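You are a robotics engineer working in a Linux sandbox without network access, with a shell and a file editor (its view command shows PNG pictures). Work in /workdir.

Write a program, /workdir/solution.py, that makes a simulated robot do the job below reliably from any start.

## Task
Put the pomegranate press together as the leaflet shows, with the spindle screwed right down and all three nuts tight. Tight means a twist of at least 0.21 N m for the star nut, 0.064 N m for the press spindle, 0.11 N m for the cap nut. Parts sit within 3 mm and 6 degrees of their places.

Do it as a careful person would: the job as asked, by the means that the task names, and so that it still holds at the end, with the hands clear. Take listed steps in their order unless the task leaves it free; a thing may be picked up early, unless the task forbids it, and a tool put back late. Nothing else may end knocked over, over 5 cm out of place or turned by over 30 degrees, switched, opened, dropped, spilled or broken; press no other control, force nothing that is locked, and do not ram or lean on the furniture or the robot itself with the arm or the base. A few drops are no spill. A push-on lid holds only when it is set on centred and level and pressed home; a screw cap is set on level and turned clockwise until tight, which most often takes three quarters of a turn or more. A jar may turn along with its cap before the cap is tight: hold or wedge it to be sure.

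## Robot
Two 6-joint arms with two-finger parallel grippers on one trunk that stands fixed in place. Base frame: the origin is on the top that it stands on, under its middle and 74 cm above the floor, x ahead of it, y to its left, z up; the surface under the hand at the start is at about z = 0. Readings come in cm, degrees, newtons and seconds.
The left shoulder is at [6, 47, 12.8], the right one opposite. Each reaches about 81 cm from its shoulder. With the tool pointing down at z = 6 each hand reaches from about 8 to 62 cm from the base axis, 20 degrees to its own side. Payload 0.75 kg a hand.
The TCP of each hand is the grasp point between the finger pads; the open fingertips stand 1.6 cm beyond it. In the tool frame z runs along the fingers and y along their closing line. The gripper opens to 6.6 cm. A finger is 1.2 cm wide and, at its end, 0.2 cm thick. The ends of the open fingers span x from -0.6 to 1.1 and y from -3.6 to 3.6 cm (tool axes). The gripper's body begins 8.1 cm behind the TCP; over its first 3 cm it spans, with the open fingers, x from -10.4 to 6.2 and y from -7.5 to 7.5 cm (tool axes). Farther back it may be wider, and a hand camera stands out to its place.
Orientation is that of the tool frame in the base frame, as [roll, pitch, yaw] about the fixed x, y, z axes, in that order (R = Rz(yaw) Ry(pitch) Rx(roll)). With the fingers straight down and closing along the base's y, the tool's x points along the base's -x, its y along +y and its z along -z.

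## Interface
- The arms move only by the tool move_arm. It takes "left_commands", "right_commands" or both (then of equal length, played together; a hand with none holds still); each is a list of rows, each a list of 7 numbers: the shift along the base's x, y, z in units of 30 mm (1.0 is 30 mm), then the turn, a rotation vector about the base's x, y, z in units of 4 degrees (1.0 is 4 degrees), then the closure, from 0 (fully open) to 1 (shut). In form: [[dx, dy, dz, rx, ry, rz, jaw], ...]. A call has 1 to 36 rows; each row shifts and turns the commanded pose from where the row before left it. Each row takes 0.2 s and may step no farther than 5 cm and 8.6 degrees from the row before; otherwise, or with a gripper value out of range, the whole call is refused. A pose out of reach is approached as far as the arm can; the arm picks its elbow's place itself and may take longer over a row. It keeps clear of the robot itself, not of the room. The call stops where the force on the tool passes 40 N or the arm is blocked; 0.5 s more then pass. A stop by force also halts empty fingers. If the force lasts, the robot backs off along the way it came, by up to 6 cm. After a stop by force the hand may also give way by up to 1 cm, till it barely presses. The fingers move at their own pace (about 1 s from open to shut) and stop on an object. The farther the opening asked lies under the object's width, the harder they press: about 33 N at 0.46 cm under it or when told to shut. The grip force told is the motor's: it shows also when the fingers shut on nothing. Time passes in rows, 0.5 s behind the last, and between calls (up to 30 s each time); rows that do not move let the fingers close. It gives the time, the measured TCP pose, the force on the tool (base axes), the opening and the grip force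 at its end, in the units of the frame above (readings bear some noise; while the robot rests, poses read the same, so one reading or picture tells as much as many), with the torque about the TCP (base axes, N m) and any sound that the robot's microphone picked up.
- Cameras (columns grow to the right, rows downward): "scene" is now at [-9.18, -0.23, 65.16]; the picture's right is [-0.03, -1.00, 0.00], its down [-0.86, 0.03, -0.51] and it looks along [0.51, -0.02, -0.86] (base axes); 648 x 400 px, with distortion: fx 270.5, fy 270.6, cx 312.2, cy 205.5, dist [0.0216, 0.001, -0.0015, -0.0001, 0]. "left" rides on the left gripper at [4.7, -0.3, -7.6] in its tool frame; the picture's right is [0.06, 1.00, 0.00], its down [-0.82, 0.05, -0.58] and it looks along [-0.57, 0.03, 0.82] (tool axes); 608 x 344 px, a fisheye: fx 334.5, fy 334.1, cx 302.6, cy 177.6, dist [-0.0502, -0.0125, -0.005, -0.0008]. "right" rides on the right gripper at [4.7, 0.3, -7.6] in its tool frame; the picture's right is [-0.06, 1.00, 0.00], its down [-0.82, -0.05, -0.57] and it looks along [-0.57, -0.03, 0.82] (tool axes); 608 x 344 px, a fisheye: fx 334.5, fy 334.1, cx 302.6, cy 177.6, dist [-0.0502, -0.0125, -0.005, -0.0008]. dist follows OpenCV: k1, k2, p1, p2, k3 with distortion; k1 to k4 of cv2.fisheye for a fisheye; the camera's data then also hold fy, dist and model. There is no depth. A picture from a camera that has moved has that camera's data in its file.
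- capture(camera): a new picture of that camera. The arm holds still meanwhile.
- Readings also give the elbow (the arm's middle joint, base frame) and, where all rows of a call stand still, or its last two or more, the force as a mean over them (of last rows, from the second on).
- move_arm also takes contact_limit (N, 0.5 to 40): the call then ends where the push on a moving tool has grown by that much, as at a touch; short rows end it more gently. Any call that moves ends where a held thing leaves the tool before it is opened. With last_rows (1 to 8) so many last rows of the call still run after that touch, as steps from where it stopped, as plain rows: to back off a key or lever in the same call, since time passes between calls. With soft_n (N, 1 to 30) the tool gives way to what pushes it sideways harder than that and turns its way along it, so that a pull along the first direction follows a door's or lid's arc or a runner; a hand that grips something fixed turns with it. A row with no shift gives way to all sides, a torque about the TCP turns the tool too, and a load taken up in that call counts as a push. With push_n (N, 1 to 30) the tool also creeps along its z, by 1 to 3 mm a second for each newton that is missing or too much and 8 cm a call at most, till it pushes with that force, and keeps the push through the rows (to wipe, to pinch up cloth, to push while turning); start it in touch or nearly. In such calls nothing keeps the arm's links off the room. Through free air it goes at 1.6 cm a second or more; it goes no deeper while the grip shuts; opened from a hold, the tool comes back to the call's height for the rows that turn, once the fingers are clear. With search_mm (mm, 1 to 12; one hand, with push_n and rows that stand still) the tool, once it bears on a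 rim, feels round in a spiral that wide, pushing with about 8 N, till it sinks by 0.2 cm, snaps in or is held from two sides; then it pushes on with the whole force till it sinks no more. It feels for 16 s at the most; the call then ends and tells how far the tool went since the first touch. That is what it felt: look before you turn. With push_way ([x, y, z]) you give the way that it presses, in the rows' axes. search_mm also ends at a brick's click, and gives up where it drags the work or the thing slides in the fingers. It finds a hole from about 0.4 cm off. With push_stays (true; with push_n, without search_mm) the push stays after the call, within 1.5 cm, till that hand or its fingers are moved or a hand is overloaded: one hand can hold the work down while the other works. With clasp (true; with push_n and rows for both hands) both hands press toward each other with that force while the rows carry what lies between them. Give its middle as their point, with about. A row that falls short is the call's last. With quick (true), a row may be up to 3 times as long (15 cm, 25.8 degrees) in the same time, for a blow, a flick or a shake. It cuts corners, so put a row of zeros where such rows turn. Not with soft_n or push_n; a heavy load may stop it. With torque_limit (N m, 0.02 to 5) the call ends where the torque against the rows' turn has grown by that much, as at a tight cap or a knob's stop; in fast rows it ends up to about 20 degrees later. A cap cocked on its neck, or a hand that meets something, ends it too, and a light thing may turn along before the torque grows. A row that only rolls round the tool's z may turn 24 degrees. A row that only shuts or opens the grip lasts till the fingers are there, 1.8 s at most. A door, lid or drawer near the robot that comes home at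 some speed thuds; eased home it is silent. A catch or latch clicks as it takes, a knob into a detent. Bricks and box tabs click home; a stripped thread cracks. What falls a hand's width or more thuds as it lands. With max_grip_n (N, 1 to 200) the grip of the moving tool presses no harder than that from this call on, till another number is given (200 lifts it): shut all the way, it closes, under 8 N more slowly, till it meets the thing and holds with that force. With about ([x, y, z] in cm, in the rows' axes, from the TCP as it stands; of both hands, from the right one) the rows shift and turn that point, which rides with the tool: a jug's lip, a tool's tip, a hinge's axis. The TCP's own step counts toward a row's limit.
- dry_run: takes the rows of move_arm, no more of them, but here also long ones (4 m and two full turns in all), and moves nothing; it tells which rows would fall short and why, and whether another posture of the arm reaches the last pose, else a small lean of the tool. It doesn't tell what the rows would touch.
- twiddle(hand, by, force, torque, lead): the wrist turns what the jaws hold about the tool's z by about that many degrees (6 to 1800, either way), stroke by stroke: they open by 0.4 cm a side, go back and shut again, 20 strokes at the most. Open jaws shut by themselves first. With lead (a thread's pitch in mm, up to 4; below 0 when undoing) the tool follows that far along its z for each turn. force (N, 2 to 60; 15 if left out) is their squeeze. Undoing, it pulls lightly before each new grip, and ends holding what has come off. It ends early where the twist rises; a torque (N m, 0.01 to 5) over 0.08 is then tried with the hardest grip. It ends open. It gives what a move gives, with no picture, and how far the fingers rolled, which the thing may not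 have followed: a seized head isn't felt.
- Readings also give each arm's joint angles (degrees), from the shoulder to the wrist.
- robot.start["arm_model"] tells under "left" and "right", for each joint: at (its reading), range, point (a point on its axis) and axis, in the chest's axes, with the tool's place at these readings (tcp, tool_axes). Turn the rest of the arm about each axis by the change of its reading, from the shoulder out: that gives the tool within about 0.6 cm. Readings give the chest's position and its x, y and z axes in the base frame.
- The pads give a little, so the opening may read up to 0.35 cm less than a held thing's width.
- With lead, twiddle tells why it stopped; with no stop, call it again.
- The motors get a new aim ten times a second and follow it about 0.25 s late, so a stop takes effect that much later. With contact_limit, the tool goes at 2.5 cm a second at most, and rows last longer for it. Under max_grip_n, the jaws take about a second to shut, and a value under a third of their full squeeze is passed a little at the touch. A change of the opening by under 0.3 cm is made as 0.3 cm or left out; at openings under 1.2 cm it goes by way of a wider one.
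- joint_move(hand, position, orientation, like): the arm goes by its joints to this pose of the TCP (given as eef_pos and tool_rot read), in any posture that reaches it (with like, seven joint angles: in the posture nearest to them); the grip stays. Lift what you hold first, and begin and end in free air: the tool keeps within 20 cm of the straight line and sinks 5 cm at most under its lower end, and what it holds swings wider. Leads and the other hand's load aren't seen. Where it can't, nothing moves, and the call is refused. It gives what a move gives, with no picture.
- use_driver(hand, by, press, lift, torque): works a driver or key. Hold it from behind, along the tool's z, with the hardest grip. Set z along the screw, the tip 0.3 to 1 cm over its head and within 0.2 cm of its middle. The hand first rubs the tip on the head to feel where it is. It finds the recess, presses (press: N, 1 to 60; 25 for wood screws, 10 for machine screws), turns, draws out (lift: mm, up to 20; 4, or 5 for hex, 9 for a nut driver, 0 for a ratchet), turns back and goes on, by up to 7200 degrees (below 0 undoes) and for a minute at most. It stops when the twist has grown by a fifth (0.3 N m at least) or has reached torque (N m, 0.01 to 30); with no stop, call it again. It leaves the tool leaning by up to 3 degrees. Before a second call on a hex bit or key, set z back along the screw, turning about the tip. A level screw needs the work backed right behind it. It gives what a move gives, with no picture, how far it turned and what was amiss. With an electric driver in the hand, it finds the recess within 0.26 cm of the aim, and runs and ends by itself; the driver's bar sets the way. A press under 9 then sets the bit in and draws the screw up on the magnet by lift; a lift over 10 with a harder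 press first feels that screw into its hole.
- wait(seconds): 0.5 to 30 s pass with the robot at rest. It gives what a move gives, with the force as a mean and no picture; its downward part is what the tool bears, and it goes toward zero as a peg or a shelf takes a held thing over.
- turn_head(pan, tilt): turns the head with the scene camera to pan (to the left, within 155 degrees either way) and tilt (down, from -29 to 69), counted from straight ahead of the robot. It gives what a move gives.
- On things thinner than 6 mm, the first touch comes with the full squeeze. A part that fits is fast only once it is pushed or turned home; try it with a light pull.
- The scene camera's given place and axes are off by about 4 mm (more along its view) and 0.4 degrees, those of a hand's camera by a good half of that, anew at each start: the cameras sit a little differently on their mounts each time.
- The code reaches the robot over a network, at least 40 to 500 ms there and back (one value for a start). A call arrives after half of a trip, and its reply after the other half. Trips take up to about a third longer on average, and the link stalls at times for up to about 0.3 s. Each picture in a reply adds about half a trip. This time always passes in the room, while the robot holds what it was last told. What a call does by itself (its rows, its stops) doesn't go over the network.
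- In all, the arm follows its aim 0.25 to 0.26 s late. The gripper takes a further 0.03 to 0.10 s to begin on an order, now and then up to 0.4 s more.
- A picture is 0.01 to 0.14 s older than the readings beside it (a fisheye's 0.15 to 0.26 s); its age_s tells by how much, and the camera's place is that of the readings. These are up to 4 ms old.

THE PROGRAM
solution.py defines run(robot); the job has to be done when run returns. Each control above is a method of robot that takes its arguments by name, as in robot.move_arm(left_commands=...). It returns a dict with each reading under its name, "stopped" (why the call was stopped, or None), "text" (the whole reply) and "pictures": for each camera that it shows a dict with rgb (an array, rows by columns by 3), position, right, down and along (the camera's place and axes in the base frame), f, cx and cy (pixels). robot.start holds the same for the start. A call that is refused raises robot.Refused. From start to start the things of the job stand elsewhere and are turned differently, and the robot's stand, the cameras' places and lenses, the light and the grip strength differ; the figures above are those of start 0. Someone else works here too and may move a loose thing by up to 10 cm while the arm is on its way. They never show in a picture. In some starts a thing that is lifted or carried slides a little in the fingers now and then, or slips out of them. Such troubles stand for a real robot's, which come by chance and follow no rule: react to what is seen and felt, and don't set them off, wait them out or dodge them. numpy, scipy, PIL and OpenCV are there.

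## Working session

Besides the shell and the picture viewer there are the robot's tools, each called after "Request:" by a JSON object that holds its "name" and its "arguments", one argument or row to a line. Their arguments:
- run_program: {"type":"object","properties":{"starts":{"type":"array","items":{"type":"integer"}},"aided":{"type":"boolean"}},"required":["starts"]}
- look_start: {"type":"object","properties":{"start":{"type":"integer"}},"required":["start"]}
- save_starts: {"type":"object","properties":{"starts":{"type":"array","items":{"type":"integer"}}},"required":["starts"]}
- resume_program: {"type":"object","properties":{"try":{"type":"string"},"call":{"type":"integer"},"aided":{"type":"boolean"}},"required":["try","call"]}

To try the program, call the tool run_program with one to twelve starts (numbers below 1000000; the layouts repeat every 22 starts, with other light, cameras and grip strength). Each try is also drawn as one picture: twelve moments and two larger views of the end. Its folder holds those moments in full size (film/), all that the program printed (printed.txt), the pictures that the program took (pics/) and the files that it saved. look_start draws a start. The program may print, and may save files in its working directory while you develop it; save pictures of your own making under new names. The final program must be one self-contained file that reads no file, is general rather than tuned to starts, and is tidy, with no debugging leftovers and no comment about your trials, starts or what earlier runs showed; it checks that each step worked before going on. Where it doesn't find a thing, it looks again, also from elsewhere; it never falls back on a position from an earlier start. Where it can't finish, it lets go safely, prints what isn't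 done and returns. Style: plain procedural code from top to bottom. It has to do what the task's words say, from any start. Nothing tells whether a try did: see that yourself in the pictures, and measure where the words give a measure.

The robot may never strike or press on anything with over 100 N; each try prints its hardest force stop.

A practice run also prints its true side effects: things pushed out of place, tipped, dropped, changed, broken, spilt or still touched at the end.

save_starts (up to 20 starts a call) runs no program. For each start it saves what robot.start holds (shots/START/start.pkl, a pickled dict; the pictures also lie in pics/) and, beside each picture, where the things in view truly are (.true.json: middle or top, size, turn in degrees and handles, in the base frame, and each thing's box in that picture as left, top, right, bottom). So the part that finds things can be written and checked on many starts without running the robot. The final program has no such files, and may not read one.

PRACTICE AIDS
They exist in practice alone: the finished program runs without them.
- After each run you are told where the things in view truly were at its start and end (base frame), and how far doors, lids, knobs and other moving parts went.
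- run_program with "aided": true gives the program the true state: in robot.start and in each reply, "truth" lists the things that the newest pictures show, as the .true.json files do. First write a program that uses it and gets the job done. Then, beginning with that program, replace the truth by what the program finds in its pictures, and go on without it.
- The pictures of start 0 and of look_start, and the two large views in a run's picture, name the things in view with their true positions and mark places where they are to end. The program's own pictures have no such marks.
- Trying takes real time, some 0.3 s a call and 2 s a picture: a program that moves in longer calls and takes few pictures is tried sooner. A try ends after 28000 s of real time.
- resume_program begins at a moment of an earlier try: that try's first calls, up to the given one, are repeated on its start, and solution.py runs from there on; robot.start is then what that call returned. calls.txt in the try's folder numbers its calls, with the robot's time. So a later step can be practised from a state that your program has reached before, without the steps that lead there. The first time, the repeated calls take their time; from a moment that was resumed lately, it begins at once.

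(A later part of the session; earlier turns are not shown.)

```bash
cd /workdir; cat src/g_move.py src/h_look.py; cat src/x_tail.py
```

```text
from f_room import *
# ---------------------------------------------------------------- moving the arms

FULL_GAP = 6.6
JOINT_PLAY = np.array([0.1, 1.0, 0.4, 0.13, 0.18, 0.16])
BEARS_WEIGHT = np.array([0, 1, 1, 0, 0, 0])
MISS_WEIGHTS = np.array([1, 1, 0.3, 0.02, 0.02, 0.1])


class Trouble(Exception):
    """A step did not work; the job goes on by trying it afresh."""


def new_arm(start, side):
    T = read_pose(start, side)
    told = inv(T) @ camera_pose(start["pictures"][side])
    return Record(side=side, q=inverse(side, T), aim=T, aim_known=False, jaw=0.0, gap=start[side + "_finger_gap"],
                  errors=np.zeros(12), told_mount=told, mount=told, calibrated=False, sag=np.array([0, 0.8, 0.3, 0, 0, 0]),
                  play=JOINT_PLAY.copy(), load=None, load_gap=0.0, hand=frame(T))


def is_keyed(thing):
    return thing.kind in ("pan", "bar")


def turn_on_seat(thing):
    turn = yaw_of(inv(thing.holder.T) @ world(thing))
    return round(turn / thing.spec.turn) * thing.spec.turn if is_keyed(thing) else turn


def put_on_seat(thing):
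    thing.T, thing.parent = raised(flat(*thing.seat, turn_on_seat(thing)), thing.spec.slack), thing.holder


def command(job, name, **arguments):
    """Calls the robot and takes over its readings."""
    try:
        job.reply = getattr(job.robot, name)(**arguments)
    except job.robot.Refused as refusal:
        raise Trouble(f"{name} was refused: {refusal}")
    for side, arm in job.arms.items():
        q = inverse(side, read_pose(job.reply, side))
        arm.q = arm.q if q is None else q
        arm.gap = job.reply[side + "_finger_gap"]
        arm.hand.T = hand_pose(arm)
    for arm in job.arms.values():
        if arm.load is not None and (arm.gap < 0.5 * arm.load_gap or "left the tool" in (job.reply["stopped"] or "")):
            raise lose_load(arm)
    return job.reply


def lose_load(arm):
    """A part that slips out over its seat is looked for there first."""
    thing, arm.load = arm.load, None
    on_base = inv(thing.holder.T) @ world(thing)
    if norm(on_base[:2, 3] - thing.seat[:2]) < 0.8:
        put_on_seat(thing)
    else:
        thing.T, thing.parent, thing.seen = flat(*world(thing)[:2, 3]), None, False
    lose_aim(arm)
    return Trouble(f"the {thing.name} slipped out of the fingers")


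def lose_aim(arm):
    """The robot has chosen its commanded pose itself; it lies near the pose that was reached."""
    arm.aim, arm.aim_known = forward(arm.side, arm.q - np.maximum(arm.sag - arm.play, 0) * BEARS_WEIGHT), False


def regain_aim(job, arm):
    """Gives the arm a known commanded pose again. Only in free air."""
    aim = forward(arm.side, np.clip(arm.q - arm.sag * BEARS_WEIGHT, JOINT_LOW, JOINT_HIGH))
    angles = Rotation.from_matrix(aim[:3, :3]).as_euler("xyz", degrees=True)
    try:
        command(job, "joint_move", hand=arm.side, position=aim[:3, 3].tolist(), orientation=angles.tolist(),
                like=job.reply[arm.side + "_joint angles"])
    except Trouble:
        return
    arm.aim, arm.aim_known, arm.sag = aim, True, arm.sag * BEARS_WEIGHT


def play(job, arm, rows, **options):
    """False if the robot stopped or fell short."""
    for k in range(0, len(rows), 36):
        reply = command(job, "move_arm", **{arm.side + "_commands": rows[k:k + 36]}, **options)
        if reply["stopped"] or "short" in reply["text"]:
            lose_aim(arm)
            return False
    return True


def send(job, arm, poses, **options):
    """Plays these commanded poses."""
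    rows = []
    for T in poses:
        shift, turn = (T - arm.aim)[:3, 3], rotvec(T @ inv(arm.aim))
        parts = int(max(norm(shift) / 4.8, norm(turn) / 8.3)) + 1
        rows += [[*map(float, np.r_[shift / 3, turn / 4] / parts), float(arm.jaw)]] * parts
        arm.aim = T
    return play(job, arm, rows, **options)


def roll(job, arm, degrees, rate=23.0, **options):
    """Turns the tool about its own axis, by so many degrees a row at the most. Above zero screws in."""
    count = int(abs(degrees) / (rate if arm.aim_known else min(rate, 8.3))) + 1
    row = [0.0, 0.0, 0.0, *map(float, arm.aim[:3, 2] * degrees / count / 4), float(arm.jaw)]
    arm.aim = arm.aim @ spin(degrees)
    return play(job, arm, [row] * count, **options)


def follow(job, arm, path, free=True, **options):
    """Drives through the motor angles, aiming beyond them by what each joint's friction holds back."""
    ways = [np.zeros(6)]
    for step in np.diff([arm.q] + path, axis=0):
        ways.append(np.clip(ways[-1] + step / 0.04, -1, 1))
    aims = [q - arm.sag + way * arm.play for q, way in zip([arm.q] + path, [ways[1], *ways[1:]])]
    aims += [aims[-1]] * 2 + [path[-1] - arm.sag] * free
    done = send(job, arm, [forward(arm.side, q) for q in aims], **options)
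    if done and free:
        surprise = (arm.q - path[-1]) * (np.abs(ways[-1]) == 1)
        arm.sag += surprise * np.maximum(0.6 * BEARS_WEIGHT, 0.1 if arm.aim_known else 0.5)
        arm.play = np.clip(arm.play - surprise * ways[-1] * (0.05 + 0.15 * BEARS_WEIGHT), 0.4 * JOINT_PLAY, 2.5 * JOINT_PLAY)
    return done


def relax(job, arm):
    """Aims at the middle of the joints' play, so that the arm neither presses nor creeps."""
    send(job, arm, [forward(arm.side, arm.q - arm.sag)])


def miss(arm, goal, point=(0, 0, 0), q=None):
    now = true_pose(arm, arm.q if q is None else q)
    return np.r_[apply(goal, point) - apply(now, point), rotvec(goal @ inv(now))]


def fine_step(arm, goal, point):
    """The turns of the shoulder and the wrist that bring a point of the tool to its place nearby.

    The friction of the waist and the elbow would throw the point sideways, so they rest."""
    fine, step = [1, 3, 4, 5], np.zeros(6)
    for _ in range(2):
        error = miss(arm, goal, point, arm.q + step)
        J = np.array([error - miss(arm, goal, point, arm.q + step + np.eye(6)[j] * 0.1) for j in fine]) / 0.1
        step[fine] += np.linalg.lstsq(J.T * MISS_WEIGHTS[:, None], error * MISS_WEIGHTS, rcond=0.02)[0]
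    return step


def settle(job, arm, goal, point=(0, 0, 0), tolerance=0.05):
    """Brings a point of the tool to its place."""
    for attempt in range(7):
        error = miss(arm, goal, point)
        if norm(error * MISS_WEIGHTS) < tolerance * max(1, 0.35 * attempt):
            return True
        if norm(error[:2]) > 0.3 or abs(error[2]) > 0.6 or norm(error[3:5]) > 0.8:
            q = motor_angles(arm, goal)
        else:
            step = fine_step(arm, goal, point)
            q = arm.q + np.clip(step, -1, 1) * (np.abs(step) > (0, 0.1, 0, 0.05, 0.05, 0.15))
        if q is None or not follow(job, arm, [q]):
            break
    return False


def slide(job, arm, goal, step=1.0, **options):
    """A straight move of the tool."""
    path = line_path(arm, hand_pose(arm), goal, step)
    if path is None:
        raise Trouble("a straight move is out of reach")
    return follow(job, arm, path, **options)


def travel(job, arm, goal, ignore=()):
    """A move through free air, round whatever is in the way."""
    for _ in range(3):
        room = surroundings(job, arm, ignore)
        drifted = not arm.aim_known or norm(arm.sag * (1 - BEARS_WEIGHT)) > 0.3
        if drifted and clearance(room, hand_pose(arm)) > 2.0:
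            regain_aim(job, arm)
        margins = (1.8, 0.9) if arm.calibrated else (3.5, 2.5)
        path = plan(arm, room, goal, margins[0]) or plan(arm, room, goal, margins[1])
        if path is None:
            break
        if follow(job, arm, path):
            return
    raise Trouble("no free way to a pose")


def approach(job, arm, goal, ignore=()):
    """A straight move where that is free, else one round what is in the way."""
    room, path = surroundings(job, arm, ignore), line_path(arm, hand_pose(arm), goal)
    if path is not None and all(clearance(room, true_pose(arm, q)) > 0.4 for q in path):
        follow(job, arm, path)
    else:
        travel(job, arm, goal, ignore)


def rise(job, arm, height):
    """Lifts the tool straight up, as far as it reaches."""
    goal = raised(hand_pose(arm), height)
    while line_path(arm, hand_pose(arm), goal) is None and miss(arm, goal)[2] > 0.5:
        goal = raised(goal, -0.3)
    for _ in range(3):
        slide(job, arm, goal, 0.6)
        if miss(arm, goal)[2] < 0.4:
            break


def park(job, arm):
    sign = np.sign(SHOULDER[arm.side][1])
    goal = tool_pose((27, 54 * sign, 27), 18 * sign)
    if norm(miss(arm, goal)[:3]) > 3:
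        travel(job, arm, goal)


def set_gap(job, arm, gap, force=200):
    arm.jaw = float(np.clip(1 - gap / FULL_GAP, 0, 1))
    for _ in range(4):
        before = arm.gap
        send(job, arm, [arm.aim] * 2, max_grip_n=force)
        if abs(arm.gap - gap) < 0.12 or abs(arm.gap - before) < 0.03:
            break
from g_move import *
from scipy.optimize import least_squares
# ---------------------------------------------------------------- measuring with the hand cameras

FINGER_OUTLINE = np.array([(-3.3, 0.88, -7.2), (-0.1, 0, 1.66), (0.9, 0, 1.7), (0.85, 0.25, 1.62), (1.76, 2.15, -2.85),
                           (2.54, 2.0, -4.29), (2.54, 2.6, -4.29), (3.2, 3.0, -5.6), (2.0, 5.0, -8.1), (0, 3, -9.5)])


def finger_shape(sign):
    shape = new_shape()
    for a, b, count in (((1.0, -0.009, 1.699), (-0.133, -0.02, 1.686), 6), ((-0.133, -0.02, 1.686), (-2.572, 0.661, -5), 24),
                        ((0.881, 0.323, 1.5), (1.682, 2.027, -2.5), 20), ((2.559, 1.6, -4.332), (2.559, 2.2, -4.332), 4)):
        add_line(shape, np.multiply(a, (1, sign, 1)), np.multiply(b, (1, sign, 1)), count)
    return shape


def finger_mask(lens, mount, gap):
    mask = np.zeros(lens.size[::-1], np.uint8)
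    outline = np.linspace(FINGER_OUTLINE, np.roll(FINGER_OUTLINE, -1, 0), 8, endpoint=False, axis=1).reshape(-1, 3)
    for sign in (-1, 1):
        pixels = project(lens, apply(inv(mount), (outline + (0, gap / 2, 0)) * (1, sign, 1)))
        cv2.fillPoly(mask, [np.round(pixels * 8).astype(np.int32)], 1, shift=3)
    return cv2.dilate(mask, np.ones((5, 5), np.uint8)).astype(np.float32)


def hand_view(job, arm):
    picture = job.robot.capture(camera=arm.side)["pictures"][arm.side]
    q = inverse(arm.side, camera_pose(picture) @ inv(arm.told_mount))
    arm.q = arm.q if q is None else q
    arm.hand.T = hand_pose(arm)
    view = make_view(picture, frame(arm.hand.T @ arm.mount))
    view.mask = finger_mask(view.lens, arm.mount, arm.gap)
    return view


def looking_at(arm, point, distance, azimuth, lean=0.0, bank=0.0):
    """The tool pose that shows the point between the fingers."""
    T = tool_pose((0, 0, 0), azimuth, lean) @ pose(R=rot((bank, 0, 0)))
    return shifted(T, point - apply(T @ arm.mount, (0, 0, distance)))


def bring_camera(job, arm, point, distance, like):
    """Travels to a free pose, turned much like the given one, from which the hand's camera shows the point."""
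    room, across = surroundings(job, arm), unit(np.cross(point - SHOULDER[arm.side], UP))
    changes = itertools.product((0, -30, 30, -70, 70, -120, 120, 180), (0, 12, -12, 25, -25, 40), (0, 3, 7, 12))
    for turn, lean, farther in sorted(changes, key=lambda change: np.abs(change) @ (0.1, 0.25, 0.7)):
        T = pose(R=rot(across * lean)) @ spin(turn) @ like
        T = shifted(T, point - apply(T @ arm.mount, (0, -1.5, distance + farther)))
        if within_limits(motor_angles(arm, T), 2) and tilt_of(T @ arm.mount) > 115 and clearance(room, T, 2) > 2 and plan(arm, room, T):
            return travel(job, arm, T)
    raise Trouble("the camera can't be brought over a place")


def calibrate_mount(job, arm):
    """Finds where the camera really sits from the edges of the fingers at several openings."""
    camera = frame(arm.told_mount, (0.17, 0.17, 0.3, 0.17, 0.17, 0.17))
    sights = []
    for gap in (3.0, 4.8, FULL_GAP):
        set_gap(job, arm, gap)
        relax(job, arm)
        view = make_view(job.robot.capture(camera=arm.side)["pictures"][arm.side], camera)
        sights.append((view, [frame(pose((0, sign * arm.gap / 2, 0)), shape=finger_shape(sign)) for sign in (-1, 1)], []))
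    fit(sights, (25, 14, 8, 4, 2))
    arm.mount = camera.T


def shift_scores(view, edges, reach):
    """For each shift of the edges in the picture, how well they then lie on edges that run the same way."""
    if not hasattr(view, "slopes"):
        clear = 1 if view.mask is None else 1 - view.mask[..., None]
        soft = 10 * view.light ** (0.5 / GAMMA)
        view.slopes = [cv2.Sobel(soft, -1, dx, 1 - dx) / 8 * clear for dx in (1, 0)]
    gx, gy = (cv2.copyMakeBorder(g, *[reach] * 4, cv2.BORDER_CONSTANT) for g in view.slopes)
    some = slice(None, None, len(edges.index) // 130 + 1)
    scores = []
    for (x, y), (a, b) in zip(np.round(edges.pixels[some]).astype(int), edges.normals[some]):
        X, Y = (g[y:y + 2 * reach + 1, x:x + 2 * reach + 1] for g in (gx, gy))
        strength = np.maximum(norm(X * a + Y * b) - norm(X * b - Y * a), 0)
        scores.append(strength / (strength + 6))
    return cv2.GaussianBlur(np.mean(scores, 0), (0, 0), 1.2)


def search(view, body, bodies, solids, radius, turns=(0,)):
    """Moves the frame that carries the bodies to where their edges match best, and refines it. Gives the match."""
    start, camera = body.T, world(view.camera)
    guesses = []
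    for turn in turns:
        body.T = start @ spin(turn)
        found = [visible_edges(view, other, bodies + solids) for other in bodies]
        edges = Record(**{key: np.concatenate([getattr(e, key) for e in found]) for key in ("index", "pixels", "normals")})
        if len(edges.index) < 10:
            continue
        middle = np.vstack([apply(world(e.body), e.points) for e in found]).mean(0)
        reach = int(min(radius * view.lens.f[0] / norm(middle - camera[:3, 3]), 60)) + 2
        scores = shift_scores(view, edges, reach)
        rows, columns = np.nonzero(scores == cv2.dilate(scores, np.ones((5, 5))))
        for k in np.argsort(-scores[rows, columns])[:3]:
            ray = camera[:3, :3] @ pixel_rays(view.lens, pixels_of(view, middle) + (columns[k] - reach, rows[k] - reach))[0]
            sight = middle - camera[:3, 3]
            shift = ray * (sight[2] / ray[2] if unit(sight)[2] < -0.5 else norm(sight)) - sight
            above = np.eye(4) if body.parent is None else world(body.parent)
            guesses.append((scores[rows[k], columns[k]], inv(above) @ shifted(world(body), shift)))
    guesses.sort(key=lambda guess: -guess[0])
    best = 0.0, start, None
    for score, T in guesses[:4]:
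        if score > 0.7 * guesses[0][0]:
            body.T = T
            fit([(view, bodies, solids)], (6, 3, 2))
            best = max(best, (agreement(view, bodies, solids), body.T, body.covariance), key=lambda found: found[0])
    _, body.T, body.covariance = best
    return best[0]


def solve_errors(arm, mark, sightings):
    """Joint offsets and gains, and the mark's place, that explain all sightings of it. Gives each one's misfit."""
    first = mark.T

    def misfits(x):
        arm.errors, mark.T = x[:12], first @ flat(x[12], x[13], 0, x[14])
        return np.array([weight @ as_six(inv(true_pose(arm, q) @ seen) @ mark.T) for q, seen, weight in sightings])

    spread = np.r_[0.7, 0.7, 0.7, 2, 2.5, 4, np.full(6, 0.8), 1, 1, 3]
    x = least_squares(lambda x: np.r_[misfits(x).ravel(), x / spread], np.zeros(15), loss="soft_l1", f_scale=1.5).x
    return norm(misfits(x))


def calibrate_arm(job, arm, mark, count):
    """Looks at a thing from well spread postures to learn how the tool's true pose differs from the read one."""
    set_gap(job, arm, FULL_GAP)
    room = surroundings(job, arm)
    large = mark.kind == "base"
    centre = apply(mark.T, (0, -2, 4) if large else (0, 0, 1))
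    toward = bearing(centre - SHOULDER[arm.side])
    poses = [looking_at(arm, centre, distance, toward + azimuth, lean, bank) for distance in ((26, 32) if large else (21, 26))
             for azimuth in range(-120, 121, 30) for lean in (-10, 10, 30, 45) for bank in (-12, 12)]
    poses = [(motor_angles(arm, T), T) for T in poses]
    poses = [(q, T) for q, T in poses if within_limits(q, 4) and abs(q[3]) < 50 and clearance(room, T, 3) > 4]
    sightings, visited = [], [arm.q]
    for _ in range(2 * count):
        if not poses or len(sightings) >= count:
            break
        spread = [min(norm((q - v) * (2, 2, 1, 2, 1, 0.5)) for v in visited) for q, _ in poses]
        q, T = poses.pop(int(np.argmax(spread)))
        try:
            travel(job, arm, T)
        except Trouble:
            continue
        visited.append(q)
        view = hand_view(job, arm)
        mark.T = flat(*mark.T[:2, 3], 0, yaw_of(mark.T))
        seen = frame(mark.T, (2, 2, 1, 3, 3, 6), shape=mark.shape)
        carried = [frame(thing.T, parent=seen, shape=thing.shape) for thing in job.things.values() if thing.parent is mark]
        first = len(sightings) < 2
        if search(view, seen, [seen] + carried, [], 4.5 if first else 2, range(-12, 13, 4) if first else (-2, 2)) > 0.3:
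            doubt = 2 * seen.covariance + np.diag(np.square([0.1, 0.1, 0.1, 0.25, 0.25, 0.35]))
            sightings.append((arm.q, inv(arm.hand.T) @ seen.T, np.linalg.cholesky(np.linalg.inv(doubt)).T))
            misfits = solve_errors(arm, mark, sightings)
    if len(sightings) < 3 or np.median(misfits) > 5:
        raise Trouble(f"the {mark.kind} was not seen well enough to calibrate the {arm.side} arm")
    arm.calibrated = True
    print('  calibrated', arm.side, misfits, arm.errors)  #DBG
import pickle, os, sys, time, numpy as np
np.set_printoptions(precision=2,suppress=True,linewidth=250)
np.set_printoptions(legacy='1.25')
NAMES={'press base':'base','juice cup':'cup','seed catcher':'catcher','juice pan':'pan','drain disc':'disc','press basket':'basket','press plunger':'plunger','spacer tube':'tube','crossbar':'bar','washer':'washer','star nut':'star','press spindle':'spindle','hand grip':'grip','cap nut':'cap'}
def truth_pose(o):
    k=NAMES[o['name']]; c=np.array(o['centre']); T=flat(*c,o['yaw'])@pose(R=rot((o['tilt'],0,0)))
    return T@pose((0,{'base':3.4,'pan':1.58}.get(k,0),-o['size'][2]/2))
def truth_things(truth):
    out={}
    for o in truth or []:
        if o['name'] in NAMES:
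            k=NAMES[o['name']]; n=k
            if k in('tube','washer','star'): n=k+(' 2' if k+' 1' in out else ' 1')
            out[n]=truth_pose(o)
    return out
class Spy:
    "records calls and pictures"
    def __init__(s,robot): s.r=robot; s.start=robot.start; s.Refused=robot.Refused; s.log=[]; s.n=0; s.last=robot.start; s.truth=robot.start.get('truth'); s.known=truth_things(s.truth); s.job=None; os.makedirs('shots',exist_ok=True)
    def __getattr__(s,name):
        def call(**kw):
            r=getattr(s.r,name)(**kw)
            if 'time' in r and 'left_eef_pos' in r: s.last=r
            for c,p in (r.get('pictures') or {}).items():
                s.truth=r.get('truth'); s.known.update(truth_things(s.truth)); p=dict(p); p['rgb']=cv2.imencode('.jpg',p['rgb'],[1,97,cv2.IMWRITE_JPEG_SAMPLING_FACTOR,0x111111])[1]
                pickle.dump(dict(cam=c,pic=p,truth=r.get('truth'),call=len(s.log)+1,job=frozen(s.job),state={k:v for k,v in s.last.items() if k not in('pictures','text','truth')}),open(f'shots/{s.n:03d}.pkl','wb')); s.n+=1; SHOT[0]=s.n-1
            s.log.append((name,kw,{k:v for k,v in r.items() if k not in('pictures','truth')}))
            extra=[l for l in r.get('text','').split('\n') if any(w in l for w in ('sound','heard','thud','crack','click'))] if name!='capture' else []
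            if (r.get('stopped') and 'torque_limit' not in kw) or extra: print('  !!',len(s.log),name,r.get('stopped'),extra)
            return r
        return call
    def save(s,**extra): pickle.dump(dict(log=s.log,**extra),open('data.pkl','wb'))
SHOT=[0]
def frozen(job):
    if job is None: return None
    r,rep=job.robot,job.reply; job.robot=None; job.reply={k:v for k,v in rep.items() if k not in('pictures','truth')}
    for t in job.things.values(): t.shape=None
    b=pickle.dumps(job); job.robot,job.reply=r,rep
    for t in job.things.values(): t.shape=SHAPES[t.kind]
    return b
def thaw(b,robot=None):
    job=pickle.loads(b); job.robot=robot
    for t in job.things.values():
        t.shape=SHAPES[t.kind]
        vars(t).setdefault('failed',[]); vars(t).setdefault('measured',False); t.holder=job.things['base']
        if hasattr(t,'spec'): t.spec=PARTS.get('lying '*t.lying+t.kind,PARTS[t.kind])
    if robot is not None: robot.job=job
    return job
def mark(job,name):
    open(f'state_{name}.pkl','wb').write(frozen(job)); print(f'== {name} call {len(job.robot.log)} shot {SHOT[0]} t={job.reply.get("time")}',flush=True)
def restore(robot,run,name): return thaw(open(f'/workdir/runs/{run}/state_{name}.pkl','rb').read(),robot)

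_search=search
def draw(view,bodies,solids,tag):
    if not view.lens.fisheye: return
    im=cv2.resize((255*(view.rgb[:,:,::-1]/255.)**.75).astype(np.uint8),None,fx=1.5,fy=1.5,interpolation=cv2.INTER_CUBIC) if not hasattr(view,'im') else view.im
    for b in bodies:
        e=visible_edges(view,b,list(bodies)+list(solids))
        if not len(e.index): continue
        find_edges(e,2); w=edge_errors(e,1.0)[2]
        for p,ww in zip(e.pixels,w): cv2.circle(im,tuple(np.round(((p+.5)*1.5-.5)*16).astype(int)),16,(0,255,0) if ww>.15 else (255,0,255),-1,cv2.LINE_AA,4)
    if not hasattr(view,'im'): view.no=SHOT[0]; view.tag=''
    view.im=im; view.tag+=tag+' '; o=im[::-1,::-1].copy(); cv2.putText(o,f'{view.no} {view.tag}',(4,16),0,.6,(0,255,255),1)
    os.makedirs('fits',exist_ok=True); cv2.imwrite(f'fits/{view.no:03d}.jpg',o,[1,85])
def search(view,body,bodies,solids,*a,**k):
    m=_search(view,body,bodies,solids,*a,**k); draw(view,bodies,solids,f"{getattr(bodies[0],'name','')} {m:.2f}"); return m
def nearest_true(job,th):
    T=truth_things(job.robot.truth); B=job.robot.known.get('base'); est=inv(job.things['base'].T)@world(th)
    c=[inv(B)@P for n,P in T.items() if n.split()[0]==th.kind and B is not None]
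    return (min(c,key=lambda P:norm(P[:3,3]-est[:3,3])) if c else None),est
def truly(job,th):
    P,est=nearest_true(job,th); B=job.robot.known.get('base')
    return '' if P is None else f'| true {P[:3,3]} tilt {tilt_of(P):.0f} yaw {yaw_of(P):.0f} base {as_six(B)[[0,1,5]].round(1)}'
def debug_truth(job,arm):
    th=arm.load; P,est=nearest_true(job,th)
    if P is not None:
        mid=(0,0,th.shape.corners[:,2].max()/2)
        print('  est-true (mid)',apply(est,mid)-apply(P,mid),'tilt',round(tilt_of(est),1),round(tilt_of(P),1),'yaw',round(wrap(yaw_of(est)-yaw_of(P),180),1) if is_keyed(th) else '')
_new_job=new_job; _run=run
def new_job(robot):
    job=_new_job(robot)
    if isinstance(robot,Spy): robot.job=job
    return job
def logged(f,robot):
    "runs f with prints going to log.txt; only a digest is printed"
    import io,contextlib,traceback
    robot=Spy(robot)
    with open('log.txt','w',buffering=1) as out, contextlib.redirect_stdout(out):
        try: f(robot)
        except Exception: print('CRASH',traceback.format_exc()[-900:])
    robot.save(); L=open('log.txt').read().split('\n'); last=[l for l in L if l.startswith('==')][-1:]
    print(last,[l[:70] for l in L if l.startswith(('Trouble','CRASH','Not','The'))][:8])
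def run(robot): logged(_run,robot)
```

```bash
cd /workdir; cat src/i_find.py
```

```text
from h_look import *
from scipy.ndimage import binary_fill_holes, maximum_filter
# ---------------------------------------------------------------- finding things on the table

CELL = 0.3
TABLE = np.stack(np.meshgrid(np.arange(-4, 74, CELL), np.arange(-75, 52, CELL), [0.0], indexing="ij"), -1)[:, :, 0]


def look(colour, level, turns=(0,), rest=np.eye(4), least=0.19, perch=0.0):
    """colour: (low, high) of brightness, redness and yellowness against the table's; level: the height of the outline;
    rest: how it lies; least: the score that counts as a find; perch: the height of things that it may lie on."""
    return Record(low=np.array(colour[0]), high=np.array(colour[1]), level=level, turns=turns, rest=rest, least=least,
                  perch=perch)


RED = (-1.6, 0.3, -0.5), (0.3, 1.4, -0.1)
STEEL = (-1.2, -0.25, -0.35), (0.7, -0.08, -0.12)
PALE = (-0.5, -0.25, -0.35), (0.7, -0.06, -0.08)
SHINY = (-1.2, -0.25, -0.4), (1.0, -0.05, -0.08)
WHITE = (0.12, -0.25, -0.35), (0.9, -0.08, -0.12)
DARK = (-1.8, -0.25, -0.4), (-0.45, -0.04, -0.08)
BROWN = (-1.3, 0.06, -0.08), (-0.45, 0.25, 0.15)
SHADED = (-1.1, -0.08, -0.12), (-0.4, 0.05, 0.1)
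GOLD = (-1.2, -0.05, 0.22), (0.7, 0.4, 2.0)
WOOD = (-0.5, -0.04, -0.06), (0.4, 0.05, 0.12)
ALL_ROUND = range(0, 360, 15)
LYING_SPINDLE = pose((0, 0, 1.3)) @ nod(90) @ pose((0, 0, -5))
LOOKS = {
    "base": look(RED, 1.3, ALL_ROUND),
    "leaflet": look(PALE, 0, (-4, 4), least=0.1),
    "rack": look(BROWN, 0.8, ALL_ROUND),
    "bar": look(RED, 1.3, range(0, 180, 10)),
    "pan": look(STEEL, 0.8, ALL_ROUND),
    "grip": look(RED, 1.0),
    "basket": look(SHADED, 5.5),
    "disc": look(WHITE, 1.0),
    "plunger": look(DARK, 0.45),
    "catcher": look(STEEL, 2.0),
    "cup": look(PALE, 4.0),
    "star": look(DARK, 1.2),
    "cap": look(GOLD, 0.9),
    "spindle": look(SHINY, 1.3, rest=LYING_SPINDLE, least=0.12),
    "washer": look(GOLD, 0.2, perch=1.5),
    "tube": look(SHINY, 0.8, range(0, 180, 15), pose((0, 0, 0.8)) @ nod(90) @ pose((0, 0, -4.55))),
}
LARGE = ("base", "leaflet", "rack", "bar", "pan")
ANY_TURN = {"star": (-20, 0, 20), "grip": range(-40, 41, 10), "spindle": (-30, 0, 30)}


def tints(view):
    """Brightness, redness and yellowness of each pixel, as logarithms and against those of the wooden table."""
    if not hasattr(view, "tints"):
        r, g, b = np.moveaxis(np.log(view.light) / GAMMA, -1, 0)
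        raw = np.stack([g, r - g, g - b], -1)
        pixels = pixels_of(view, TABLE[::3, ::3])
        some = sample(raw, pixels[in_picture(view.lens, pixels)])
        wood = some[np.all(np.abs(some - (4.9, 0.23, 0.35)) < (0.7, 0.11, 0.14), axis=1)]
        wood = wood[wood[:, 0] > np.median(wood[:, 0]) - 0.25] if len(wood) else np.array([(4.9, 0.23, 0.35)])
        view.tints = (raw - np.median(wood, 0)).astype(np.float32)
        for _ in range(2):
            bare = likeness(view, *WOOD)[::4, ::4, None]
            drift = cv2.GaussianBlur(view.tints[::4, ::4] * bare, (0, 0), 6) / (cv2.GaussianBlur(bare, (0, 0), 6)[..., None] + 0.05)
            view.tints -= cv2.resize(drift, tuple(view.lens.size))
    return view.tints


def likeness(view, low, high):
    """From 0 to 1, how well each pixel lies within these tints."""
    beyond = np.maximum(np.maximum(low - tints(view), tints(view) - high), 0) / (0.12, 0.04, 0.05)
    return np.exp(-0.5 * (beyond ** 2).sum(-1)).astype(np.float32)


def shows(view, pixels):
    return in_picture(view.lens, pixels, 0) & (True if view.mask is None else sample(view.mask, pixels) < 0.5)


def from_above(view, image, level):
    """An image of this view as seen from above at one height."""
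    pixels = pixels_of(view, TABLE + UP * level)
    return sample(image, pixels) * shows(view, pixels)


def on_floor(view, pixels):
    """The points of the table's plane that these pixels show."""
    camera = world(view.camera)
    rays = pixel_rays(view.lens, pixels) @ camera[:3, :3].T
    return (camera[:3, 3] + rays * camera[2, 3] / np.maximum(-rays[:, 2:], 0.01)).reshape(pixels.shape[:-1] + (3,))


def table_edge(view):
    """Where the wooden table ends on the right."""
    wood = from_above(view, likeness(view, *WOOD), 0)[(TABLE[:, 0, 0] > 26) & (TABLE[:, 0, 0] < 66)]
    return float(TABLE[0, np.argmax(wood.mean(0) > 0.4), 1])


def middle_of(shape, T):
    corners = apply(T, shape.corners)
    return (corners.max(0) + corners.min(0)) / 2


def outline_filter(shape, T):
    """Weights that reward a colour within the shape's outline from above and punish it just outside."""
    half = int(norm(apply(T, shape.corners)[:, :2]).max() / CELL) + 6
    x, y = np.mgrid[-half:half + 1, -half:half + 1] * CELL
    eye, back = UP * 900, inv(T)
    rays = (np.stack([x, y, 0 * x], -1).reshape(-1, 3) - eye) @ T[:3, :3]
    inside = binary_fill_holes(first_hit(shape, apply(back, eye), rays).reshape(x.shape) < 9)
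    around = maximum_filter(inside, 9) & ~maximum_filter(inside, 3)
    return (inside / inside.sum() - 0.8 * around / around.sum()).astype(np.float32)


def coloured_places(view, kind, spec, hidden, edge):
    """Poses at which the view has a patch with the colour and the outline of this kind of thing, the best first."""
    like, open_ = likeness(view, spec.low, spec.high), 1 - hidden.astype(np.float32)
    guessed = cv2.GaussianBlur(like * open_, (0, 0), 2) / (cv2.GaussianBlur(open_, (0, 0), 2) + 0.05)
    image = from_above(view, np.where(hidden, guessed, like), spec.level)
    weights = outline_filter(SHAPES[kind], spec.rest)
    centre, size = ((len(weights) - 1) / 2,) * 2, weights.shape
    scores = np.array([cv2.filter2D(image, -1, cv2.warpAffine(weights, cv2.getRotationMatrix2D(centre, turn, 1), size),
                                    borderType=cv2.BORDER_CONSTANT) for turn in spec.turns])
    on_table = (TABLE[..., 1] > edge - 1) & (TABLE[..., 0] < WALL - 4)
    peaks = np.argwhere((scores == maximum_filter(scores, (3, 11, 11), mode="wrap")) & (scores > 0.15) & on_table)
    peaks = sorted(map(tuple, peaks), key=lambda peak: -scores[peak])[:40]
    return [flat(*TABLE[i, j], spec.turns[k]) @ spec.rest for k, i, j in peaks]


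def match_on_table(view, thing, T, solids, radius, turns=(0,)):
    """Slides and turns a thing from the pose T till it fits the view. Gives the match and the pose."""
    turn = 0 if thing.kind in ROUND and tilt_of(T) < 20 else 10
    spot = frame(pose(middle_of(thing.shape, T)), (radius, radius, 0.1, 0.3, 0.3, turn))
    body = frame(inv(spot.T) @ T, parent=spot, shape=thing.shape)
    body.name = thing.name  #DBG
    return search(view, spot, [body], solids, radius, turns), world(body)


def silhouette(view, solids, pixels):
    """How far off the solids are met behind these pixels; inf where none is."""
    camera = world(view.camera)
    rays, depth = pixel_rays(view.lens, pixels) @ camera[:3, :3].T, np.full(len(pixels), np.inf)
    for solid in solids:
        back = inv(world(solid))
        depth = np.minimum(depth, first_hit(solid.shape, apply(back, camera[:3, 3]), rays @ back[:3, :3].T))
    return depth


def hidden_by(view, solids):
    """The pixels that show these solids."""
    pixels = np.stack(np.meshgrid(*(np.arange(0.5, size, 2) for size in view.lens.size)), -1)
    met = silhouette(view, solids, pixels.reshape(-1, 2)).reshape(pixels.shape[:2]) < np.inf
    return np.kron(met, np.ones((2, 2), bool))


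def robot_solids():
    return [frame(pose((x, y, 0)), shape=turned([(r + 1, 0), (r + 1, min(top, 20)), (0, min(top, 20))], []))
            for x, y, r, top in ROBOT_POSTS]


def colour_match(view, kind, T, solids, edge):
    """From 0 to 1, how well a thing at T has its own colour within its outline and bare table around it.

    A standing tube mirrors its surroundings and has no colour of its own."""
    if kind == "tube" and tilt_of(T) < 20:
        return 0.9
    corners = pixels_of(view, apply(T, SHAPES[kind].corners))
    low, high = corners.min(0), corners.max(0)
    step = max(0.7, np.sqrt(np.prod(high - low)) / 40)
    grid = np.stack(np.meshgrid(*(np.arange(a - 7 * step, b + 7 * step, step) for a, b in zip(low, high))), -1)
    own, others = (silhouette(view, bodies, grid.reshape(-1, 2)).reshape(grid.shape[:2])
                   for bodies in ([frame(T, shape=SHAPES[kind])], solids))
    inside, shown = binary_fill_holes(own < np.inf), shows(view, grid)
    around = maximum_filter(inside, 13) & ~maximum_filter(inside, 5) & shown & (others == np.inf)
    around &= on_floor(view, grid)[..., 1] > edge + 1
    seen = inside & shown & (others >= own)
    coloured = sample(likeness(view, LOOKS[kind].low, LOOKS[kind].high), grid)[seen].sum() / max(seen.sum(), 0.5 * inside.sum(), 1)
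    bare = (sample(likeness(view, *WOOD), grid)[around].sum() + 8) / (around.sum() + 10)
    return float(coloured * bare)


def is_loose(thing):
    return thing.parent is None


def height_under(T, shape, others):
    """The height of the other things at the middle of a shape at T."""
    x, y, _ = middle_of(shape, T)
    return max([top for other in others for px, py, radius, top in posts_of(other) if np.hypot(x - px, y - py) < radius] + [0])


def round_axis(radius, heights, angles=(0,)):
    """Places along an axis, across it and toward the eye."""
    return [(z, radius * np.sin(angle), radius * np.cos(angle)) for z in heights for angle in angles]


FLUTES = round_axis(1.3, np.linspace(-0.75, 0.7, 4), np.linspace(-0.75, 0.75, 6))
BESIDE_FLUTES = round_axis(1.3, (-1.35, 1.35), (-0.75, -0.55, 0.55, 0.75)) + round_axis(1.75, (-0.6, 0.5), (-1.57, 1.57))
SHAFT = round_axis(0.5, np.linspace(-4.65, -1.25, 9), (-0.4, 0.4))
BESIDE_SHAFT = round_axis(0.95, np.linspace(-4.5, -1.7, 4), (-1.57, 1.57)) + round_axis(0, (-5.5, -5.7, -5.9))
HEAD, BEYOND_HEAD = round_axis(0.25, (1.4, 1.9, 2.5, 2.9)), round_axis(0.3, (3.7, 4.1, 4.5))


def grain(view):
    """Each pixel's squared slopes in brightness (xx, xy, yy), and how much it looks like bright steel."""
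    if not hasattr(view, "grain"):
        gx, gy = (cv2.Sobel(np.log(view.rgb.mean(-1) + 20), -1, dx, 1 - dx) / 8 for dx in (1, 0))
        view.grain = np.dstack([cv2.GaussianBlur(np.dstack([gx * gx, gx * gy, gy * gy]), (0, 0), 1.3), likeness(view, *SHINY)])
    return view.grain


def spindle_scores(view, places):
    """How well the view shows a lying spindle with its collar at each x, y, z and heading.

    It mirrors the table, so its outline is faint; but its collar is fluted, and its thread ribbed and grey."""
    axis = np.c_[np.cos(np.radians(places[:, 3])), np.sin(np.radians(places[:, 3])), np.zeros(len(places))]
    across = unit(np.cross(axis, world(view.camera)[:3, 3] - places[:, :3]))

    def shown(probes, fluted=False):
        points = places[:, None, :3] + np.array(probes) @ np.stack([axis, across, np.cross(across, axis)], 1)
        pixels = pixels_of(view, points)
        dx, dy = np.moveaxis(unit(pixels_of(view, points + 0.05 * axis[:, None]) - pixels), -1, 0)
        xx, xy, yy, grey = np.moveaxis(sample(grain(view), pixels), -1, 0)
        along = np.maximum(xx * dx ** 2 + 2 * xy * dx * dy + yy * dy ** 2, 0)
        along, athwart = np.sqrt(along), np.sqrt(np.maximum(xx + yy - along, 0))
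        stripes = np.maximum(athwart - along if fluted else along - athwart / 2, 0) ** 2
        stripes, seen = stripes / (stripes + 0.0009), shows(view, pixels)
        return ((stripes if fluted else 0.6 * stripes + 0.4 * grey) * seen).sum(1) / np.maximum(seen.sum(1), 0.7 * len(probes))

    collar = shown(FLUTES, True) - 0.8 * shown(BESIDE_FLUTES, True)
    ends = shown(SHAFT) - 0.8 * shown(BESIDE_SHAFT) + 0.4 * (shown(HEAD) - shown(BEYOND_HEAD))
    return np.sqrt(np.maximum(collar, 0) * np.maximum(ends, 0))


def spot_spindle(job, view, spots):
    """The best score and pose for a spindle that lies with its collar near one of these spots, maybe on the rack."""
    rack = job.things["rack"]
    places = np.c_[spots, np.zeros(len(spots))][:, None] + np.outer(ALL_ROUND, (0, 0, 0, 1))
    near = np.array(list(itertools.product((-1, 0, 1), (-1, 0, 1), (0,), range(-32, 33, 16))))
    for step, keep in ((0.25, 12), (0.12, 4), (0.06, 1), (0, 1)):
        places = places.reshape(-1, 4)
        on_rack = np.all(np.abs(apply(inv(rack.T), places[:, :3])[:, :2] + (0.5, 0)) < (12.4, 3.4), axis=1) & rack.seen
        places[:, 2] = 1.3 + 0.78 * on_rack
        scores = np.concatenate([spindle_scores(view, some) for some in np.array_split(places, len(places) // 8000 + 1)])
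        places = places[np.argsort(-scores)[:keep], None] + near * step
    x, y, z, heading = places[0, 0]
    return float(scores.max()), flat(x, y, z - 1.3, heading) @ LYING_SPINDLE


def lying_spindle(job, view, thing, solids):
    """Looks for the lying spindle wherever the table right under the camera is in plain view."""
    spots, eye = TABLE[::2, ::2].reshape(-1, 3), world(view.camera)[:3, 3]
    keep = (spots[:, 1] > job.edge) & (norm(spots - eye) < min(38, 1.35 * eye[2]))
    for x, y, radius, *_ in ROBOT_POSTS + [(*place[:2], 1.5) for place in thing.not_at]:
        keep &= norm(spots[:, :2] - (x, y)) > radius + 1
    pixels = pixels_of(view, spots[keep, None] + np.c_[circle(1.6, 6), np.full(6, 1.7)])
    plain = shows(view, pixels) & (sample(hidden_by(view, solids + robot_solids()).astype(np.float32), pixels) < 0.5)
    return spot_spindle(job, view, spots[keep][plain.all(1)]) if plain.all(1).any() else (0.0, thing.T)


def sightings(job, view, thing, solids, hidden):
    """Where the view may show the thing, as (score, pose), the likeliest first."""
    spec, rack, found, poses = LOOKS[thing.kind], job.things["rack"], [], []
    if thing.kind == "spindle":
        score, T = lying_spindle(job, view, thing, [other for other in solids if other is not rack])
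        found += [(score / 3, T)] * (score > 0.46)
    else:
        poses = [(T, height_under(T, thing.shape, solids)) for T in coloured_places(view, thing.kind, spec, hidden, job.edge)]
        poses = [raised(T, height) for T, height in poses if height <= spec.perch][:7]
    racked = [rack.T @ pose(place) for place in RACK_PLACES.get(thing.kind, []) if rack.seen]
    poses += [T for T in racked if not height_under(T, thing.shape, [other for other in solids if other is not rack])]
    turns = (-5, 5) if len(spec.turns) > 1 else ANY_TURN.get(thing.kind, (0,))
    for T in poses:
        match, T = match_on_table(view, thing, T, solids, 9 if thing.kind == "leaflet" else 1.2, turns)
        if not any(norm((middle_of(thing.shape, T) - place)[:2]) < 1.2 for place in thing.not_at):
            home = rack if thing.kind in RACK_PLACES else job.things["base"]
            far = norm(T[:3, 3] - home.T[:3, 3]) / 65 * (home.seen and thing.kind not in LARGE)
            found.append((match * colour_match(view, thing.kind, T, solids, job.edge) / (1 + 2 * far ** 4), T))
    return sorted(found, key=lambda sighting: -sighting[0])


def stock_rack(job):
    """Puts the tubes and washers that have not left the rack on their places there."""
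    rack = job.things["rack"]
    for kind in ("tube", "washer"):
        for number, place in enumerate(RACK_PLACES[kind], 1):
            thing = job.things[f"{kind} {number}"]
            if thing.racked:
                thing.T, thing.seen = rack.T @ pose(place), rack.seen


def note_place(thing, T):
    """Takes over where a thing is seen, unless it still lies where it was measured from close by."""
    if not (thing.seen and thing.measured and norm((T - thing.T)[:2, 3]) < 1.2):
        thing.T, thing.seen, thing.measured = T, True, False


def assign(job, view, things):
    """Gives each of these things the sighting that suits all of them best, if there is one."""
    solids = [other for other in job.things.values() if other.seen and not any(other is thing for thing in things)]
    hidden = hidden_by(view, solids)
    seen = {thing.kind: sightings(job, view, thing, solids, hidden) for thing in things}
    places, options = [], {}
    for row, thing in enumerate(things):
        spec = LOOKS[thing.kind]
        for score, T in seen[thing.kind][::-1]:
            ray = unit(np.r_[middle_of(thing.shape, T)[:2], spec.level] - world(view.camera)[:3, 3])
            column = next((k for k, place in enumerate(places) if norm(place - ray) < 0.028), len(places))
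            places[column:column + 1] = [ray]
            if score > spec.least:
                options[row, column] = score * (1.5 if thing.seen and norm((T - thing.T)[:2, 3]) < 2 else 1), T
    job.scores = {things[r].name: round(s, 2) for (r, c), (s, _) in sorted(options.items(), key=lambda o: o[1][0])}  #DBG
    worth = np.zeros((len(things), len(places) + len(things)))
    for key, (score, _) in options.items():
        worth[key] = score
    for key in zip(*linear_sum_assignment(-worth)):
        if key in options:
            note_place(things[key[0]], options[key][1])


def map_clutter(job, view):
    """Posts over all that is neither bare table nor a known thing, as high as the head's view allows it to be."""
    known = [thing for thing in job.things.values() if thing.seen] + robot_solids()
    strange = (likeness(view, *WOOD) < 0.1) & ~maximum_filter(binary_fill_holes(hidden_by(view, known)), 9)
    strange = cv2.morphologyEx(strange.astype(np.float32), cv2.MORPH_OPEN, np.ones((3, 3)))
    ground = lattice((0, 70), (job.edge + 3, 58), (0, 0), 1.5)
    filled = np.array([sample(strange, pixels_of(view, ground + UP * z)) > 0.4 for z in range(27)])
    heights = np.cumprod(filled, axis=0).sum(0)
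    job.clutter = [(x, y, 1.1, top if top > 24 else min(top + 1, 9)) for (x, y, _), top in zip(ground, heights) if top]
    job.clutter += [(x, job.edge - 17, 6, 14) for x in range(14, 75, 6)]


def head_view(job, pan=0):
    command(job, "turn_head", pan=pan, tilt=56)
    picture = job.robot.capture(camera="scene")["pictures"]["scene"]
    return make_view(picture, frame(shifted(camera_pose(picture), job.head_shift)))


def follow_base(job, view, radius, turns):
    """Finds the base, with the parts on it, near its last place. Gives the match."""
    base = job.things["base"]
    base.prior, base.sigma = base.T, np.array([radius, radius, 0.1, 0.3, 0.3, 10])
    match = search(view, base, with_parts(job, base), [], radius, turns)
    base.T, base.sigma = flat(*base.T[:2, 3], 0, yaw_of(base.T)), np.zeros(6)
    return match


def survey(job, view):
    """Finds what is on the table in a picture of the head's camera."""
    solids, job.edge = [], table_edge(view)
    for kind in LARGE:
        thing = job.things[kind]
        if kind == "base" and thing.seen:
            follow_base(job, view, 11, range(-24, 25, 6))
        elif is_loose(thing) and not (kind == "leaflet" and thing.seen):
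            for score, T in sightings(job, view, thing, solids, hidden_by(view, solids))[:1]:
                if score > LOOKS[kind].least:
                    note_place(thing, T)
        if is_loose(thing) and thing.seen:
            solids += with_parts(job, thing)
    stock_rack(job)
    assign(job, view, [thing for thing in job.things.values()
                       if is_loose(thing) and not thing.racked and thing.kind not in LARGE + ("spindle",)])
    map_clutter(job, view)


def lose_sight(thing):
    thing.not_at.append(middle_of(thing.shape, thing.T))
    thing.seen, thing.racked = False, thing.racked and len(thing.not_at) < 2
    return Trouble(f"the {thing.name} is not where it was seen")


def is_lying_spindle(thing):
    return thing.kind == "spindle" and thing.seen and tilt_of(thing.T) > 45


def measure_spindle(job, arm, thing):
    """Looks straight down on the lying spindle, and on the rack if that is beside it."""
    rack, middle = job.things["rack"], middle_of(thing.shape, thing.T)
    for distance in (16, 20):
        bring_camera(job, arm, middle, distance, tool_pose(middle, bearing(middle - SHOULDER[arm.side]), -30))
        view = hand_view(job, arm)
        if rack.seen and norm(middle - rack.T[:3, 3]) < 14:
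            match, T = match_on_table(view, rack, rack.T, [], 1.5, (-2, 2))
            print('  rack', round(match, 2), as_six(inv(rack.T) @ T))  #DBG
            rack.T = flat(*T[:2, 3], 0, yaw_of(T)) if match > 0.3 else rack.T
            stock_rack(job)
        score, T = spot_spindle(job, view, middle + lattice((-4, 4), (-4, 4), (0, 0), 0.5))
        print('  spindle', round(score, 2), middle_of(thing.shape, T), round(bearing(T[:3, 2])))  #DBG
        if score > 0.53:
            thing.T, thing.measured = T, True
            return
    raise lose_sight(thing)


def sweep(job, things, count):
    """Looks for things with the right hand's camera, first round the places where they are likeliest."""
    arm = job.arms["right"]
    spots = list(lattice((6, 58), (job.edge + 8, 8), (0, 0), 14))
    spots += [thing.T[:3, 3] * (1, 1, 0) for thing in things if not thing.seen and thing.T[0, 3] < WALL]
    for _ in range(count):
        lost = [thing for thing in things if not thing.seen]
        if not lost or not spots:
            break
        likeliest = lost[0].T[:3, 3] if lost[0].T[0, 3] < WALL else job.things["rack"].T[:3, 3] + (3, 8, 0)
        spot = spots.pop(int(np.argmin(norm(np.array(spots) - likeliest))))
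        try:
            bring_camera(job, arm, spot, 27, tool_pose(spot, bearing(spot - SHOULDER[arm.side]), -15))
            assign(job, hand_view(job, arm), lost)
            print('  sweep', [thing.name for thing in lost], job.scores)  #DBG
            for thing in filter(is_lying_spindle, lost):
                measure_spindle(job, arm, thing)
        except Trouble:
            continue
```

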